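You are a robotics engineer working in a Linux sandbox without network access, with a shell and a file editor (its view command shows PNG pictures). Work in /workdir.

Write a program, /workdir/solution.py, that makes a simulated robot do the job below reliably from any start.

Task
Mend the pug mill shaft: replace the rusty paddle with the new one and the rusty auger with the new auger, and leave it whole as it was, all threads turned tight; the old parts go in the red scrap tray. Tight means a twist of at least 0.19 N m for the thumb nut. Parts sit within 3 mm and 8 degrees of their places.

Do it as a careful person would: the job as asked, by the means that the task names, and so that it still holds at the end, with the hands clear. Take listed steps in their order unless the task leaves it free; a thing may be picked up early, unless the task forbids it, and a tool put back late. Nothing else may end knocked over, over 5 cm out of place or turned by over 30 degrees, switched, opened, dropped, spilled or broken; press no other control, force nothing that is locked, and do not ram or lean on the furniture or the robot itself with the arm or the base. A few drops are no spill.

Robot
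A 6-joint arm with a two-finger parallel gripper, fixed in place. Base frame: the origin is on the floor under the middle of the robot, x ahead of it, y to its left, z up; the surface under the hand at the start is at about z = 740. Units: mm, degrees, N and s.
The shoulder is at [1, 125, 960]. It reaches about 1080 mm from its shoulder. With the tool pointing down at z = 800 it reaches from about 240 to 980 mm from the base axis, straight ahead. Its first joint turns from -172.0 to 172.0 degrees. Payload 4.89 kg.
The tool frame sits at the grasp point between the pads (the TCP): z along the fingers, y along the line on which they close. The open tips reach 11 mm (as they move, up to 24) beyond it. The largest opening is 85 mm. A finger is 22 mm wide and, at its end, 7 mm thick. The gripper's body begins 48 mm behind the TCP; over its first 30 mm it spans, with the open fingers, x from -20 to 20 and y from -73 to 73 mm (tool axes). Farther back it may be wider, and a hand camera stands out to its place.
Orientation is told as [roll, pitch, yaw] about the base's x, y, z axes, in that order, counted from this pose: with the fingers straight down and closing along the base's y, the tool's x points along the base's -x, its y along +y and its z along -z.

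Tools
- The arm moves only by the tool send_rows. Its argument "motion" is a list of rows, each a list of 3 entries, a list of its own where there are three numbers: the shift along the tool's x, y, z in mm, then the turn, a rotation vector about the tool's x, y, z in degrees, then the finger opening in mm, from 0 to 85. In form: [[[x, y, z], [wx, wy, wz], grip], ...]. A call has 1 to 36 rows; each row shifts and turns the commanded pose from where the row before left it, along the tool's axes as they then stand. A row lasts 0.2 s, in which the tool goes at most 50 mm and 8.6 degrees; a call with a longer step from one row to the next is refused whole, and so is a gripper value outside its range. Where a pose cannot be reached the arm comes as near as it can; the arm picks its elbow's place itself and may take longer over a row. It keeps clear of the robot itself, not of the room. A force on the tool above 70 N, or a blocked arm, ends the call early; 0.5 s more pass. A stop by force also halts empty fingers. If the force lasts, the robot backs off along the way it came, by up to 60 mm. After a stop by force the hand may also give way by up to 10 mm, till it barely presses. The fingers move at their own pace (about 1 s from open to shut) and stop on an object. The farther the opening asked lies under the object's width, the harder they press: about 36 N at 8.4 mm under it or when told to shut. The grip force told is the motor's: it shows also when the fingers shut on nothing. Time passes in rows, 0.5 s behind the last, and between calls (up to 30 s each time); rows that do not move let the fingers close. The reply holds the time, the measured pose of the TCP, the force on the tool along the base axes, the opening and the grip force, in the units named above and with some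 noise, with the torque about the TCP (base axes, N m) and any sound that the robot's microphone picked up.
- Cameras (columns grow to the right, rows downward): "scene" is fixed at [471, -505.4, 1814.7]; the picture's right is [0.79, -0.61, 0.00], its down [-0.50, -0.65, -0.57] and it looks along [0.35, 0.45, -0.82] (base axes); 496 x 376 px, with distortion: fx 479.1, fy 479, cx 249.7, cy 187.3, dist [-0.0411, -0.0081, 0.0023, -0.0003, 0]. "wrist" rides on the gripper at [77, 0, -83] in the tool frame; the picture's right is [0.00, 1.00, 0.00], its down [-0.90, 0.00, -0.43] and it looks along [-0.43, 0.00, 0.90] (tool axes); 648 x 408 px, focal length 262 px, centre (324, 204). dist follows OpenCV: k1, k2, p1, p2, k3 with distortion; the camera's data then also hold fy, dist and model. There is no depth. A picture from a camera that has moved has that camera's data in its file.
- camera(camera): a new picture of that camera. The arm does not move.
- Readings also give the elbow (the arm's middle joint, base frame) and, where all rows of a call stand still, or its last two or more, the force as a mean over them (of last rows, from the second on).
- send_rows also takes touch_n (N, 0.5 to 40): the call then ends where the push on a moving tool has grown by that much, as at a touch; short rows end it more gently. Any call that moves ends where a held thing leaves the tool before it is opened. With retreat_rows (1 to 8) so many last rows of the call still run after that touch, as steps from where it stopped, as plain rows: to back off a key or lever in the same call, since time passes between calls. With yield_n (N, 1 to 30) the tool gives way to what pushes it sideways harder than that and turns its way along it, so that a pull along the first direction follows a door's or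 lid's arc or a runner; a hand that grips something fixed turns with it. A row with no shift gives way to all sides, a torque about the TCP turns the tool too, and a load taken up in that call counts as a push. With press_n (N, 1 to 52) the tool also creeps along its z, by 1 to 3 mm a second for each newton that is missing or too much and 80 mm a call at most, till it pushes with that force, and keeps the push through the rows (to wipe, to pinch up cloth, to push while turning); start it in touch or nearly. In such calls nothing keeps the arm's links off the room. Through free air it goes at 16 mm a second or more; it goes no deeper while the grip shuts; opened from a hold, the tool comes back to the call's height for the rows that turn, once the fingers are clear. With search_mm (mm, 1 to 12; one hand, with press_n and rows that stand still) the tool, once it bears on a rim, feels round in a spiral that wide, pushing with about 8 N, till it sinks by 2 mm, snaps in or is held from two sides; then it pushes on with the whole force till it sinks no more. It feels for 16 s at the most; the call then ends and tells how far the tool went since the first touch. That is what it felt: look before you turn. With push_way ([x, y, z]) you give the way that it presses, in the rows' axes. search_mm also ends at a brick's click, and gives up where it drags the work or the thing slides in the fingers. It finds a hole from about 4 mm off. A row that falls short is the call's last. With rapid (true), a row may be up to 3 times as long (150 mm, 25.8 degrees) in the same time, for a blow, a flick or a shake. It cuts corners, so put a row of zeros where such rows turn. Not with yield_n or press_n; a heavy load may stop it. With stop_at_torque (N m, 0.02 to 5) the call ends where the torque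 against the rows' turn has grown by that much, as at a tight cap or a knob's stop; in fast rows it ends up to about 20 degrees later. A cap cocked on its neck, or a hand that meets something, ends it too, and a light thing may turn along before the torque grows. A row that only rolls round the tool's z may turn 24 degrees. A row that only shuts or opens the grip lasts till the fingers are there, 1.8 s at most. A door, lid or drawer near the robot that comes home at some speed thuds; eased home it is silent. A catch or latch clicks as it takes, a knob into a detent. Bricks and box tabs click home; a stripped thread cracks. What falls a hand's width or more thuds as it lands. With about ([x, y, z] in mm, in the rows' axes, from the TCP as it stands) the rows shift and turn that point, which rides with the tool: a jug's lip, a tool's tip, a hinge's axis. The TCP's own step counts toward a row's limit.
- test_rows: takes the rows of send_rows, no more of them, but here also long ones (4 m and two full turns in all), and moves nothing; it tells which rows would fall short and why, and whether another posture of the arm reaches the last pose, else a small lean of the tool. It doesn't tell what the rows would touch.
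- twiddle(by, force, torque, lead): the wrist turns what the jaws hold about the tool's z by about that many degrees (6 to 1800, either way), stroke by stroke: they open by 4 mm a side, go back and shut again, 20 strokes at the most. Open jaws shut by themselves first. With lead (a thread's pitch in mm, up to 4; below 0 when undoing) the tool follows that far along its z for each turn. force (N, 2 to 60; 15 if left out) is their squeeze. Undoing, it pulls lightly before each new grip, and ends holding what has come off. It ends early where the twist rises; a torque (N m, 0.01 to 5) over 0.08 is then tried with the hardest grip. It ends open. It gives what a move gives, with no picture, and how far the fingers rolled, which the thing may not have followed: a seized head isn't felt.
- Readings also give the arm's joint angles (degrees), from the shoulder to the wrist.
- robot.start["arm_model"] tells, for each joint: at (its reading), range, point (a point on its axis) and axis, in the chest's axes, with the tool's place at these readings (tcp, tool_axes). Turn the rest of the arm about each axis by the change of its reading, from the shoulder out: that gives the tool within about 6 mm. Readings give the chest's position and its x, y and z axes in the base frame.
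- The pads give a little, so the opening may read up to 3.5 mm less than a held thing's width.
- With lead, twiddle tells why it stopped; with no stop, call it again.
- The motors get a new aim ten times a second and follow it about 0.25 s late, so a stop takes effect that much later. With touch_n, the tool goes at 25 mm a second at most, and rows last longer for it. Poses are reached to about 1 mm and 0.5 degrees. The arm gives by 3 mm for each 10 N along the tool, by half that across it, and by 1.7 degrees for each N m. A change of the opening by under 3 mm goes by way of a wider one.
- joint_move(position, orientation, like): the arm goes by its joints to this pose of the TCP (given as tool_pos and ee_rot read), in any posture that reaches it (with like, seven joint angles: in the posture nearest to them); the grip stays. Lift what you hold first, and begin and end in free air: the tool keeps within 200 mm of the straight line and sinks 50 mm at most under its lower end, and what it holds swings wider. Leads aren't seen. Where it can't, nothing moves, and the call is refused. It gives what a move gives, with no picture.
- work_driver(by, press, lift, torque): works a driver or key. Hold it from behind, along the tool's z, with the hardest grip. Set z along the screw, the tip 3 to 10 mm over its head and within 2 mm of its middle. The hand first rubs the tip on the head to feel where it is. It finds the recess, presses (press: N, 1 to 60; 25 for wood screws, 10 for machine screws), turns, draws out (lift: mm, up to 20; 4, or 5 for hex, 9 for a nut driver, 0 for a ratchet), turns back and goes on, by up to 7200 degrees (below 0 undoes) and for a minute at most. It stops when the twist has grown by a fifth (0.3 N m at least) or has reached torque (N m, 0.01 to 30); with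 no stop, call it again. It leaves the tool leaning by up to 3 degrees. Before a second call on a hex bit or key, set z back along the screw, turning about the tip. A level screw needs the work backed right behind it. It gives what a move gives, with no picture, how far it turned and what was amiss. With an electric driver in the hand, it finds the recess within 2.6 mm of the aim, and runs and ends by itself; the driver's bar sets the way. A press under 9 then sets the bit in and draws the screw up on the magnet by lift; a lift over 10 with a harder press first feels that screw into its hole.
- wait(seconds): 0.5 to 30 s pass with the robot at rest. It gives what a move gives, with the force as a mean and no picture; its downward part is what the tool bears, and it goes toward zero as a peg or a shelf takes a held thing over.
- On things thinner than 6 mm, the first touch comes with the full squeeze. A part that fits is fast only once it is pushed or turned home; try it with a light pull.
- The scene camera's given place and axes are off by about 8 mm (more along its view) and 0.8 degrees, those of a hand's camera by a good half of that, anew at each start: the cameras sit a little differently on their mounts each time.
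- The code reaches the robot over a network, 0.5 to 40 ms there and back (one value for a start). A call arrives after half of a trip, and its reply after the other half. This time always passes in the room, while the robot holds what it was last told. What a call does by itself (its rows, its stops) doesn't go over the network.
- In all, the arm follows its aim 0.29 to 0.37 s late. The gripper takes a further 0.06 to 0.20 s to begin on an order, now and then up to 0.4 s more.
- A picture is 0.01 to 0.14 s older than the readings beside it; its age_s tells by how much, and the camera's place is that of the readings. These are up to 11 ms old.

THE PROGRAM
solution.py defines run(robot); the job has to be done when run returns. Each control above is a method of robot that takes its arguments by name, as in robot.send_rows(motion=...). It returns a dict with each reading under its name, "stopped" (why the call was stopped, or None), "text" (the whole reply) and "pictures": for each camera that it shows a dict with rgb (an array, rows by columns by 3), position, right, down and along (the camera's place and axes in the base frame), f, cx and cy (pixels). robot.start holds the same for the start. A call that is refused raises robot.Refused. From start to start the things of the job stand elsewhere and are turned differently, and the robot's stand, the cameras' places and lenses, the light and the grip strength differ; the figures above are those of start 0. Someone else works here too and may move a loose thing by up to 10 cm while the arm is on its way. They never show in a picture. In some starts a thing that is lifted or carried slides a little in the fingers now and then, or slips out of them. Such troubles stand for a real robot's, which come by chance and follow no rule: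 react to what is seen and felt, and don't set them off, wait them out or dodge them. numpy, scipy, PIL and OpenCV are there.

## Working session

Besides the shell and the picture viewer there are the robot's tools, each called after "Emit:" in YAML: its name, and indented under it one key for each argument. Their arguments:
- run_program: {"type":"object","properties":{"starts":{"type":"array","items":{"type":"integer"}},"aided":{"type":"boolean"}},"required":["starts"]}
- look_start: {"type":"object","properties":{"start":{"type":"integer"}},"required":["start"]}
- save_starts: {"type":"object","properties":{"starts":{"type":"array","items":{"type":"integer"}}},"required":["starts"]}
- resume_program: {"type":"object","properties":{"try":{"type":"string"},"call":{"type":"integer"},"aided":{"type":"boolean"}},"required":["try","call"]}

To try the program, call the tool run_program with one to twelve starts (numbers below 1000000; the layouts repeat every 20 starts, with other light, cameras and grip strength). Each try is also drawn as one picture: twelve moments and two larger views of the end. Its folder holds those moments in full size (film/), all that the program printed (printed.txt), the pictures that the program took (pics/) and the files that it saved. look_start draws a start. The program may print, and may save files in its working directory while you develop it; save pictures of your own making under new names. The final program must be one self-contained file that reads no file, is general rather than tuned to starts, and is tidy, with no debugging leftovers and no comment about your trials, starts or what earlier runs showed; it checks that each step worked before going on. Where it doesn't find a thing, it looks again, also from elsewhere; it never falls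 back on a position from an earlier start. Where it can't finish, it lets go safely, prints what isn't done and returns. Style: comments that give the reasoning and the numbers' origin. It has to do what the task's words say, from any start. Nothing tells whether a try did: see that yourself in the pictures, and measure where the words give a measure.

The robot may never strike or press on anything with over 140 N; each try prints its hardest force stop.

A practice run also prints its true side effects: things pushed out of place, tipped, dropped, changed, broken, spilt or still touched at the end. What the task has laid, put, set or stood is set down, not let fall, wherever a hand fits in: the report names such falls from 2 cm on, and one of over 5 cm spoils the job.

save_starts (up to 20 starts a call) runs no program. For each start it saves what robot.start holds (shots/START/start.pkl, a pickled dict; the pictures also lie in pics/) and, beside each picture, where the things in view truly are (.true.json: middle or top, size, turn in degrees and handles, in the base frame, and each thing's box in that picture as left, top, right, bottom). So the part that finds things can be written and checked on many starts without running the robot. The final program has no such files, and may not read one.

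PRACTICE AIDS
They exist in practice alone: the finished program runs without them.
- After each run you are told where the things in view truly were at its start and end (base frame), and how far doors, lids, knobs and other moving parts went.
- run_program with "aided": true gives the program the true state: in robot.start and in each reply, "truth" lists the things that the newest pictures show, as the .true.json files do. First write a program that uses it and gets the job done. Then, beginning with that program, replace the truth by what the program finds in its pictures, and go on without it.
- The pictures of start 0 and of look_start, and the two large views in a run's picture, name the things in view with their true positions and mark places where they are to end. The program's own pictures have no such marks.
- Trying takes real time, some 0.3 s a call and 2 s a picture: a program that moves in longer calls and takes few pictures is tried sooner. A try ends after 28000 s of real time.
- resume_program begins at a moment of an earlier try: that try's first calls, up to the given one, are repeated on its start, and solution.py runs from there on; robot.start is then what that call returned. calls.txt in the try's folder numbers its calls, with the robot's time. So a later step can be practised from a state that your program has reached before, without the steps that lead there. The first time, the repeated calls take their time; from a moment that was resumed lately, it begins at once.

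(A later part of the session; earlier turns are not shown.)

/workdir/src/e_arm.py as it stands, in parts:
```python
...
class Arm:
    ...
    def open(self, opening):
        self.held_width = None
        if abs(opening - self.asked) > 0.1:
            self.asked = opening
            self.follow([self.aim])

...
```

```bash
cd /workdir && ls runs/036_start519 runs/036_start519/pics | head -80; sed -n 1,130p runs/036_start519/calls.txt | cut -c1-220
```

```text
runs/036_start519:
calls.txt
film
film.png
pics
printed.txt
solution.py

runs/036_start519/pics:
000_scene.json
000_scene.png
000_wrist.json
000_wrist.png
003_wrist.json
003_wrist.png
007_wrist.json
007_wrist.png
011_wrist.json
011_wrist.png
015_wrist.json
015_wrist.png
019_wrist.json
019_wrist.png
023_wrist.json
023_wrist.png
082_wrist.json
082_wrist.png
085_wrist.json
085_wrist.png
103_wrist.json
103_wrist.png
107_wrist.json
107_wrist.png
117_wrist.json
117_wrist.png
121_wrist.json
121_wrist.png
124_wrist.json
124_wrist.png
134_wrist.json
134_wrist.png
137_wrist.json
137_wrist.png
153_wrist.json
153_wrist.png
157_wrist.json
157_wrist.png
173_wrist.json
173_wrist.png
177_wrist.json
177_wrist.png
188_wrist.json
188_wrist.png
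191_wrist.json
191_wrist.png
201_wrist.json
201_wrist.png
221_wrist.json
221_wrist.png
225_wrist.json
225_wrist.png
229_wrist.json
229_wrist.png
237_wrist.json
237_wrist.png
255_wrist.json
255_wrist.png
260_wrist.json
260_wrist.png
263_wrist.json
263_wrist.png
274_wrist.json
274_wrist.png
291_wrist.json
291_wrist.png
296_wrist.json
296_wrist.png
299_wrist.json
299_wrist.png
312_wrist.json
1 3.1 s send_rows
2 4.0 s send_rows
3 4.0 s camera
4 11.7 s send_rows
5 12.6 s send_rows
6 12.7 s camera
7 16.6 s send_rows
8 17.5 s send_rows
9 17.6 s camera
10 22.6 s send_rows
11 23.5 s send_rows
12 23.5 s camera
13 27.3 s send_rows
14 28.2 s send_rows
15 28.2 s camera
16 36.9 s send_rows
17 37.8 s send_rows
18 37.8 s camera
19 47.0 s send_rows
20 48.5 s send_rows
21 52.0 s send_rows
22 52.9 s send_rows
23 53.8 s send_rows
24 54.7 s send_rows
25 55.6 s send_rows
26 57.1 s send_rows
27 60.5 s send_rows
28 62.0 s send_rows
29 65.5 s send_rows
30 66.8 s send_rows
31 70.3 s send_rows
32 71.4 s send_rows
33 74.9 s send_rows
34 76.2 s send_rows
35 79.7 s send_rows
36 80.8 s send_rows
37 84.3 s send_rows
38 85.8 s send_rows
39 89.3 s send_rows
40 90.8 s send_rows
41 94.3 s send_rows
42 95.8 s send_rows
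43 99.5 s send_rows
44 100.5 s send_rows
45 104.0 s send_rows
46 105.3 s send_rows
47 108.8 s send_rows
48 110.1 s send_rows
49 111.0 s send_rows
50 112.3 s send_rows
51 115.8 s send_rows
52 117.0 s send_rows
53 120.6 s send_rows
54 122.3 s send_rows
55 123.6 s send_rows
56 125.5 s send_rows
57 126.8 s send_rows
58 128.1 s send_rows
59 129.4 s send_rows
60 130.8 s send_rows
61 138.9 s send_rows
62 139.8 s send_rows
63 139.8 s camera
64 144.8 s send_rows
65 145.7 s send_rows
66 145.7 s camera
67 154.7 s send_rows
68 156.1 s send_rows
69 157.6 s send_rows
70 161.1 s send_rows
71 162.0 s send_rows
72 162.9 s send_rows
73 163.8 s send_rows
74 164.7 s send_rows
75 165.9 s send_rows
76 169.4 s send_rows
77 171.1 s send_rows
78 172.4 s send_rows
79 174.1 s send_rows
80 175.0 s send_rows
81 175.0 s camera
82 181.6 s send_rows
83 182.4 s send_rows
84 182.5 s camera
85 186.5 s send_rows
86 188.8 s send_rows
87 190.1 s send_rows
88 191.4 s send_rows
89 192.7 s send_rows
90 194.4 s send_rows
91 197.3 s send_rows
92 198.2 s send_rows
93 198.2 s camera
94 202.2 s send_rows
95 203.1 s send_rows
96 203.1 s camera
97 206.6 s send_rows
98 207.5 s send_rows
99 207.5 s camera
100 219.3 s send_rows
101 220.8 s send_rows
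102 224.3 s send_rows
103 225.2 s send_rows
104 226.7 s send_rows
105 231.0 s send_rows
106 231.8 s send_rows
107 231.9 s camera
108 241.9 s send_rows
109 242.8 s send_rows
110 242.8 s camera
111 246.7 s send_rows
112 249.2 s send_rows
113 251.0 s send_rows
114 252.3 s send_rows
115 253.6 s send_rows
116 254.8 s send_rows
117 259.6 s send_rows
118 260.7 s send_rows
119 264.4 s send_rows
120 265.3 s send_rows
121 266.8 s send_rows
122 272.3 s send_rows
123 273.2 s send_rows
124 273.2 s camera
125 277.8 s send_rows
126 278.7 s send_rows
127 278.7 s camera
128 282.3 s send_rows
129 284.8 s send_rows
130 286.7 s send_rows
```

```bash
cd /workdir && grep -n "slipped out" solution.py; ls src; grep -n "def " solution.py | sed -n 60,200p
```

```text
2022:                    print(f"Setback: the {self.held.name} slipped out of the fingers.")
a_geom.py
b_shapes.py
c_view.py
d_find.py
e_arm.py
f_bench.py
g_job.py
558:def levelled(kind, frame, table):
566:def refine(views, thing, guess, spread, widths, others=()):
578:def colour_share(views, thing, frame, others=()):
588:def seen_share(view, thing, frame, others=()):
593:def likely_spots(view, thing, centre, radius, table, others, count=4):
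610:def slide(view, thing, frame, reach, others):
627:def resting(kind, axes, spot, table):
634:def attitudes(kind, any_way_up):
645:def refine_upright(view, thing, guess, others):
659:def search(view, thing, centre, radius, table, others, any_way_up=False):
672:def search_shaft(views, thing, seat, table, others):
674:    def glance(frame):
689:def with_collar(views, frame, others):
691:    def evidence(guess):
703:def fit_in_hand(view, kind, in_hand):
712:    def placed(numbers):
715:    def fit(start):
718:    def fit_around(swing, across):
735:def stack_seats():
741:def whole_shaft(stand):
746:def spot_shaft(view, table):
760:def fit_shaft(views, stand, mount, widths, free_mount=True):
762:    def unpack(n):
765:    def model(n):
775:def find_leaflet(views, leaflet, centre):
816:    def __init__(self, start):
825:    def allows(self, q):
835:    def joints(self, tool):
858:    def behind(self, tool):
863:    def links(self, q):
867:        def way(angle):
885:    def __init__(self, robot):
891:    def read(self, reply):
898:    def unwind(self):
915:    def follow(self, poses, **options):
939:    def line(self, target, step=12.0, turn=4.0, **options):
948:    def settle(self, target, within=0.5, **options):
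958:    def feel(self, rows=3):
963:    def open(self, opening):
969:    def shut(self, width):
979:    def roll(self, angle, pitch=0.0, turn=23.5, **options):
991:    def __init__(self, kinematics, table, bodies, step=6):
996:    def gap(self, frame, boxes, most=60.0):
1003:    def part_gap(self, kind, frame, most=60.0):
1011:    def table_gap(self, tool, boxes):
1017:    def clearance(self, tool, opening, load=None, q=None):
1033:    def leg(self, a, b):
1043:    def over(self, tool, height):
1054:    def exits(self, tool, other):
1062:    def sidestep(self, tool, opening, load):
1064:        def room_along(angle):
1070:    def route(self, start, goal, opening, load=None):
1078:        def free(q, growth, share):
1085:        def length(stops):
1116:    def __init__(self, robot):
1137:    def bodies(self, *but, guessed=False):
1141:    def room(self, *but):
1144:    def loose(self):
1147:    def on_shaft(self, height):
1150:    def off_shaft(self, point):
1153:    def seat(self, level):
1156:    def way_to(self, goal):
1162:    def travel(self, goal):
1169:    def picture(self):
1183:    def look_at(self, target, distance, lean=-10, turn=0, unlike=None, but=()):
1188:        def viewpoints():
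1205:    def side_views(self, ways=((-45, 45), (45, 45))):
1210:    def overview(self, place, turn=0):
1220:    def find_shaft(self):
1240:    def stack_up(self, rusty):
1247:    def note_leaflet(self, views):
1252:    def survey(self):
1279:    def confirm(self, view, thing):
1288:    def refresh(self, view):
1304:    def sightings(self, thing):
1327:    def inspect(self, thing):
1346:    def seek_on_table(self, thing):
1361:    def seek_on_shaft(self, thing):
1378:    def locate(self, thing):
1391:    def sits_right(self, views, thing):
1404:def grip_width(kind, grip):
1411:def level_enough(axes):
1416:def fits_round(kind, grip):
1423:def end_grips(kind):
1437:def side_grips(kind, frame):
1458:def twist(tool):
1466:    def __init__(self, robot):
1470:    def over_shaft(self, frame):
1473:    def rise(self, frame):
1479:    def crowding(self, room, thing, frame, grip, gap):
1494:    def choose(self, thing, grips, goals):
1506:    def usable(self, thing, grips):
1516:    def plan_grip(self, thing, places):
1531:    def shaft_places(self, thing):
1537:    def in_tray(self, thing):
1543:    def tray_poses(self, kind):
1552:    def room_left(self, *poses):
1561:    def tray_places(self, thing):
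1564:        def room_beside(x, y):
1575:    def free_spots(self, thing):
1590:    def table_places(self, thing):
1601:    def righting_places(self, thing):
1606:        def goals(grip):
1632:    def __init__(self, robot):
1640:    def held_pose(self):
1643:    def last_look(self, thing):
1655:    def reach(self, thing, grip):
1667:    def grasp(self, thing, width=2 * HUB):
1671:    def let_go(self):
1682:    def lay_down(self):
1688:    def note_slip(self):
1695:    def give_way(self):
1702:    def lift(self):
1713:    def take(self, thing):
1728:    def pick_up(self, thing, places):
1740:    def bring(self, places):
1762:    def vantage(self, goal, grip):
1774:    def occupied(self, view, thing, goal):
1778:    def touch_down(self, goal):
1785:    def line_up(self, seat, height):
1793:    def slide_home(self, seat):
1807:    def slip_nut_on(self, seat):
1817:    def put(self, places):
1844:    def move(self, thing, places):
1854:    def reach_nut(self, way):
1863:    def wind_back(self, angle):
1867:    def nut_holds(self):
1876:    def thread_left(self):
1879:    def unscrew(self):
1892:    def tighten(self):
1914:    def nip_up(self):
1936:    def __init__(self, robot):
1943:    def check_work(self):
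1959:    def undone(self):
1967:    def free_hand(self):
1976:    def scrap(self, thing):
1982:    def next_step(self):
2013:    def work(self):
2033:    def withdraw(self):
2044:def run(robot):
```

```bash
cd /workdir && sed -n 1628,1760p solution.py; sed -n 1850,2052p solution.py
```

```text
STROKE = 328  # degrees: nearly all that the last joint can roll


class Fitter(Planner):
    def __init__(self, robot):
        super().__init__(robot)
        self.engaged = False  # the fingers are round a part, so the hand can only leave along its z
        self.amiss = None     # a part on the shaft that has to come off and go on again
        self.tight = False
        self.lifts = collections.Counter()

    @property
    def held_pose(self):
        return self.arm.at @ self.in_hand

    def last_look(self, thing):
        """From just behind the grip, see that a loose part is still there, and measure it once more."""
        view, others = self.picture(), self.bodies(thing)
        spread = ANYHOW if thing.fallen else SETTLED
        frame, _ = refine([thing.seen, view], thing, thing.pose, spread, FINE, others)
        alone, score = refine([view], thing, frame, np.ones(6), FINE[1:], others)
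        if score < POSSIBLE + 0.05 or apart(alone, thing.pose)[0] > 6:
            raise Setback(f"the {thing.name} has moved")
        if thing.kind is NUT_KIND or thing.fallen:  # keep the axes that the grip was chosen for
            frame = shifted(thing.pose, apply(frame, thing.kind.middle) - thing.middle)
        thing.pose = frame

    def reach(self, thing, grip):
        """Put the open fingers round a part."""
        arm = self.arm
        self.travel(arm.kinematics.behind(thing.pose @ grip))
        if thing not in self.stack:
            self.last_look(thing)
        arm.open(grip_width(thing.kind, grip) + TAKE_GAP)
        self.engaged = True
        if not arm.line(thing.pose @ grip, step=5, touch_n=8):
            raise Setback(f"the fingers touched something on the way to the {thing.name}")
        arm.settle(thing.pose @ grip)

    def grasp(self, thing, width=2 * HUB):
        if not self.arm.shut(width):
            raise Setback(f"the fingers didn't get the {thing.name}")

    def let_go(self):
        """Open a little, and draw the hand back along its z."""
        arm = self.arm
        if self.held is not None:
            self.held.pose, self.held = self.held_pose, None
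        arm.open(max(arm.asked, (arm.held_width or 2 * HUB) + LEAVE_GAP))
        self.engaged = False
        clear = arm.kinematics.behind(arm.aim)
        arm.line(arm.aim @ pose(-20 * UP), step=7)
        arm.line(clear, step=17)

    def lay_down(self):
        """Lower the held part onto whatever is right below it, and let go."""
        self.arm.line(shifted(self.arm.aim, UP * (self.table - self.held_pose[2, 3] - 10)), step=5, touch_n=5)
        self.held.lost = self.held.fallen = True
        self.let_go()

    def note_slip(self):
        """The held part has fallen: onto the shaft if it was over it, else onto the table."""
        thing, frame = self.held, self.held_pose
        foot = self.table + (SQUARE_TOP if self.off_shaft(frame[:3, 3]) < 30 else 0)
        thing.pose = shifted(frame, UP * min(foot - frame[2, 3], 0))
        thing.lost, thing.fallen, self.held = True, True, None

    def give_way(self):
        """Move with what pushes the held part sideways."""
        arm = self.arm
        push = arm.feel() * [1, 1, 0]
        if np.linalg.norm(push) > 2.5:  # well above the noise of a mean
            arm.line(shifted(arm.aim, push * min(1.5 * arm.SIDEWAYS_GIVE, 2.5 / np.linalg.norm(push))))

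    def lift(self):
        """Draw the held part straight up till it is free."""
        arm = self.arm
        top = arm.at[2, 3] + self.rise(self.held_pose)
        for _ in range(8):
            if arm.line(shifted(arm.aim, UP * (top - arm.aim[2, 3])), step=5, touch_n=20):
                self.engaged = False
                return
            self.give_way()
        raise Setback(f"the {self.held.name} doesn't come free")

    def take(self, thing):
        """The gripped part is the hand's from now on; lift it."""
        self.held = thing
        self.lifts[thing] += 1
        self.in_hand = self.as_gripped = inv(self.arm.at) @ thing.pose
        if thing in self.stack:
            self.stack.remove(thing)
        if thing is self.amiss:
            self.amiss = None
        self.lift()
        if self.over_shaft(thing.pose):  # had it slid down in the fingers, it would still be on the stud
            self.picture()
            if self.rise(self.held_pose) > 4:
                self.lift()

    def pick_up(self, thing, places):
        """Pick a part up for these places or, failing that, for the table. Gives the ones chosen."""
        if self.lifts[thing] > 15:  # turning a fallen part over takes up to three
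            raise GiveUp(f"the {thing.name} can't be got to its place")
        if self.lifts[thing] % 5 == 4:  # it may be the wrong way up: lay it down and look it over
            places = self.righting_places
        grip, places = self.plan_grip(thing, places)
        self.reach(thing, grip)
        self.grasp(thing, grip_width(thing.kind, grip))
        self.take(thing)
        return places

    def bring(self, places):
        """Carry the held part over one of these places, and see that the place is still as it was."""
        thing = self.held
        for _ in range(5):
            choice = self.choose(thing, [(0, inv(self.in_hand))], places(thing))
            if choice is None:
                break
            grip, goal = choice
            self.travel(self.vantage(goal, grip))
            before = {other: other.pose for other in self.loose() if not other.lost}
            view = self.picture()
            self.refresh(view)
            if self.tray.lost and places == self.tray_places:
                self.locate(self.tray)
            elif any(apart(other.pose, frame)[0] > 6 for other, frame in before.items()):
                continue
            elif places not in (self.tray_places, self.shaft_places) and self.occupied(view, thing, goal):
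                self.taken.append(goal[:3, 3])
            elif self.crowding(self.room(), thing, goal, inv(self.in_hand), LEAVE_GAP) < np.inf:
                return goal
        raise Setback(f"there is no room to put the {thing.name} down")
            self.put(places)
        else:
            self.put(self.pick_up(thing, places))

    def reach_nut(self, way):
        """Come down on the nut with the wrist wound up for a stroke: `way` is 1 to tighten, -1 to undo."""
        place, grip = self.nut.pose[:3, 3], hub_grip(0, 0, 5)
        q = self.arm.kinematics.joints(upright(place, bearing(place)) @ grip)
        if q is None:
            raise GiveUp("the thumb nut is out of reach")
        self.nut.pose = upright(place, q[0] + way * STROKE / 2)
        self.reach(self.nut, grip)

    def wind_back(self, angle):
        self.arm.open(2 * HUB + 10)
        self.arm.roll(angle)

    def nut_holds(self):
        """Pull lightly at the gripped nut: a free one comes along, one on its thread stays."""
        arm = self.arm
        start = arm.at[2, 3]
        arm.line(shifted(arm.aim, UP * 7), step=1.5, touch_n=6)
        holds = arm.at[2, 3] - start < 3
        arm.line(shifted(arm.aim, UP * (start - arm.aim[2, 3])), step=3)
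        return holds

    def thread_left(self):
        return self.nut.pose[2, 3] - self.table - NUT_FOOT

    def unscrew(self):
        self.tight = False
        self.reach_nut(-1)
        for _ in range(12):
            self.grasp(self.nut)
            self.arm.roll(-STROKE, THREAD_PITCH)
            self.nut.pose = shifted(self.nut.pose, UP * THREAD_PITCH * STROKE / 360)
            if self.thread_left() > THREAD_RUN - 1 and not self.nut_holds():
                self.take(self.nut)
                return
            self.wind_back(STROKE)
        raise GiveUp("the thumb nut doesn't come off")

    def tighten(self):
        arm, nut, caught = self.arm, self.nut, False
        self.reach_nut(1)
        for stroke in range(14):
            self.grasp(nut)
            start = arm.q[5]
            # Slowly near the end: fast rows would run 20 degrees past the stop.
            turn = 23.5 if self.thread_left() > THREAD_PITCH else 8.0
            free = arm.roll(STROKE / 2 - start, THREAD_PITCH, turn, stop_at_torque=0.14)
            sunk = THREAD_PITCH * (arm.q[5] - start) / 360
            caught = caught or self.nut_holds()
            if caught:
                nut.pose = shifted(nut.pose, -UP * min(sunk, self.thread_left()))
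                self.tight = not free and self.nip_up()
            if self.tight or (stroke > 1 and not caught):
                break
            self.wind_back(-STROKE / 2 - arm.q[5])
        self.let_go()
        if not self.tight:
            self.amiss = nut
            raise Setback("the thumb nut doesn't get tight")

    def nip_up(self):
        """Turn on in small steps, three at least; true when the nut is tight.

        A single reading of the twist can be far off, so the second highest one counts."""
        arm, torques = self.arm, []
        while len(torques) < 25 and arm.q[5] < STROKE / 2:
            arm.roll(3.0)
            torques = sorted([*torques, -arm.moment @ arm.at[:3, 2]])
            if len(torques) >= 3 and torques[-2] > TIGHT:
                print(f"The thumb nut is tightened to {torques[-2]:.2f} N m.")
                return True
        return False


# ---------------------------------------------------------------------------------------------
# The job
# ---------------------------------------------------------------------------------------------

class Job(Fitter):
    MOST_STEPS = 120  # the job takes about 15 when nothing goes wrong
    MOST_REPEATS = 5  # of one and the same setback

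    def __init__(self, robot):
        super().__init__(robot)
        self.wanted = []   # the stack as it is to be
        self.redone = []   # parts that the last check has had put on anew
        self.doubted = []  # things to be measured anew, since a step keeps failing
        self.checked = False

    def check_work(self):
        """Look the finished shaft and the tray over, and go clear."""
        views = self.side_views()
        for level, thing in enumerate(self.stack):
            thing.pose = self.seat(level)
        handled = self.stack[self.stack.index(self.new_paddle):]
        self.amiss = next((thing for thing in handled if not self.sits_right(views, thing)), None)
        if self.amiss is not None:
            trouble = GiveUp if self.amiss in self.redone else Setback
            self.redone.append(self.amiss)
            raise trouble(f"the {self.amiss.name} doesn't sit at its place")
        for thing in (self.tray, self.old_auger, self.old_paddle):
            self.locate(thing)
        self.overview(self.on_shaft(0))
        self.checked = True

    def undone(self):
        tasks = [(self.in_tray(thing), f"the {thing.name} isn't in the scrap tray")
                 for thing in (self.old_paddle, self.old_auger)]
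        tasks += [(thing in self.stack and thing is not self.amiss, f"the {thing.name} isn't at its place on the shaft")
                  for thing in self.wanted or (self.new_paddle, self.new_auger)]
        tasks += [(self.tight, "the thumb nut hasn't been tightened"), (self.checked, "the last check isn't passed")]
        return [text for done, text in tasks if not done]

    def free_hand(self):
        """After a setback: put down what is held, wherever there is room, and get the fingers clear."""
        if self.held is not None and not self.engaged:
            self.put(self.righting_places)
        elif self.held is not None:
            self.lay_down()
        elif self.engaged:
            self.let_go()

    def scrap(self, thing):
        """Take an old part to the tray. An auger that has fallen into its middle has to make room first."""
        if thing is self.old_paddle and self.room_left(self.old_auger.pose) < 2:
            thing = self.old_auger
        self.move(thing, self.tray_places)

    def next_step(self):
        """Do the first thing that is still to be done, going by what is known now."""
        self.checked = False
        self.free_hand()
        lost = [thing for thing in self.movable if thing.lost]
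        astray = [thing for thing in (self.old_auger, self.old_paddle)
                  if thing not in self.stack and not self.in_tray(thing)]
        if not self.wanted:
            self.survey()
            swap = {self.old_paddle: self.new_paddle, self.old_auger: self.new_auger}
            self.wanted = [swap.get(thing, thing) for thing in self.stack]
        elif lost:
            self.locate(lost[0])
        elif self.doubted:
            thing = self.doubted.pop()
            thing.fallen = thing is not self.tray
            self.locate(thing)
        elif astray:
            self.scrap(astray[0])
        elif self.stack != self.wanted[:len(self.stack)] or self.amiss is not None:
            if self.stack[-1] in self.wanted:
                self.move(self.stack[-1], self.table_places)
            else:
                self.scrap(self.stack[-1])
        elif self.stack != self.wanted:
            self.move(self.wanted[len(self.stack)], self.shaft_places)
        elif not self.tight:
            self.tighten()
        else:
            self.check_work()

    def work(self):
        setbacks = collections.Counter()
        for _ in range(self.MOST_STEPS):
            if not self.undone():
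                return
            try:
                self.next_step()
            except Slipped:
                if self.held is not None:
                    print(f"Setback: the {self.held.name} slipped out of the fingers.")
                    self.note_slip()
            except Setback as trouble:
                print(f"Setback: {trouble}.")
                setbacks[str(trouble)] += 1
                if setbacks[str(trouble)] == 3:
                    self.doubted = [thing for thing in self.loose() if not thing.lost]
                if setbacks[str(trouble)] == self.MOST_REPEATS:
                    raise GiveUp(trouble) from trouble
        raise GiveUp("the work doesn't get on")

    def withdraw(self):
        """End safely: set down what is held, at worst right below, and take the hand away."""
        with contextlib.suppress(Setback):
            self.free_hand()
        with contextlib.suppress(Setback):
            if self.held is not None:
                self.lay_down()
        with contextlib.suppress(Setback):
            self.overview(self.arm.at[:3, 3])


def run(robot):
    job = Job(robot)
    try:
        job.work()
        print("The shaft is mended, and the old parts are in the scrap tray.")
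    except Exception as reason:  # GiveUp, or anything unforeseen: the hand must not stay in the work
        print(f"Giving up: {reason}.")
        job.withdraw()
        print(f"Not done: {'; '.join(job.undone())}.")
```

```bash
cd /workdir && python3 -c "
from PIL import Image, ImageDraw
import glob, json
fs=sorted(glob.glob('runs/036_start519/pics/*_wrist.png'))
print([f.split('/')[-1][:3] for f in fs])
sel=fs[7:14]+fs[-11:]
W,H=432,272
im=Image.new('RGB',(W*3,H*6))
for i,f in enumerate(sel):
    a=Image.open(f).convert('RGB').resize((W,H))
    ImageDraw.Draw(a).text((4,4),f.split('/')[-1],fill=(255,255,0))
    im.paste(a,((i%3)*W,(i//3)*H))
im.save('pics/m519.png')
"
```

```text
['000', '003', '007', '011', '015', '019', '023', '082', '085', '103', '107', '117', '121', '124', '134', '137', '153', '157', '173', '177', '188', '191', '201', '221', '225', '229', '237', '255', '260', '263', '274', '291', '296', '299', '312', '316', '319', '322', '330', '342', '389', '392', '396', '399', '402', '406']
```

View /workdir/pics/m519.png

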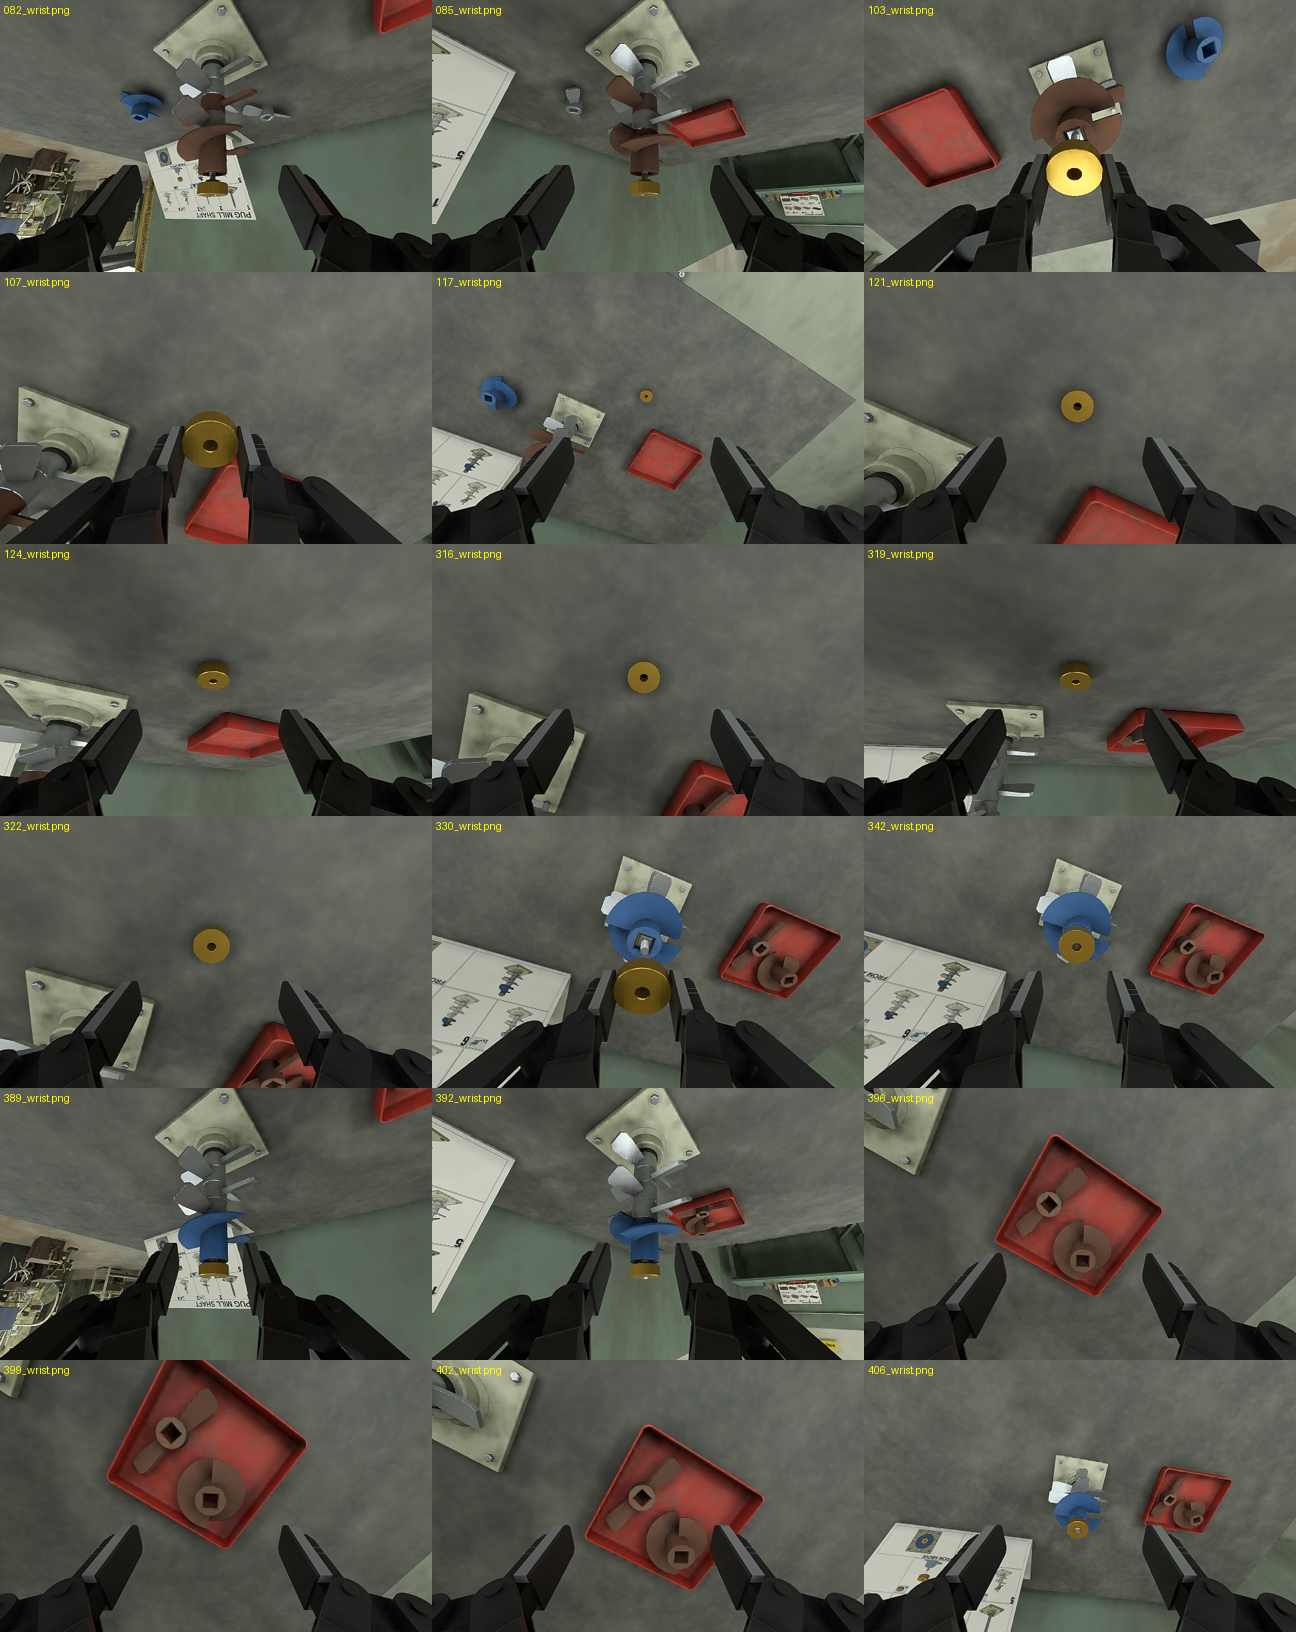

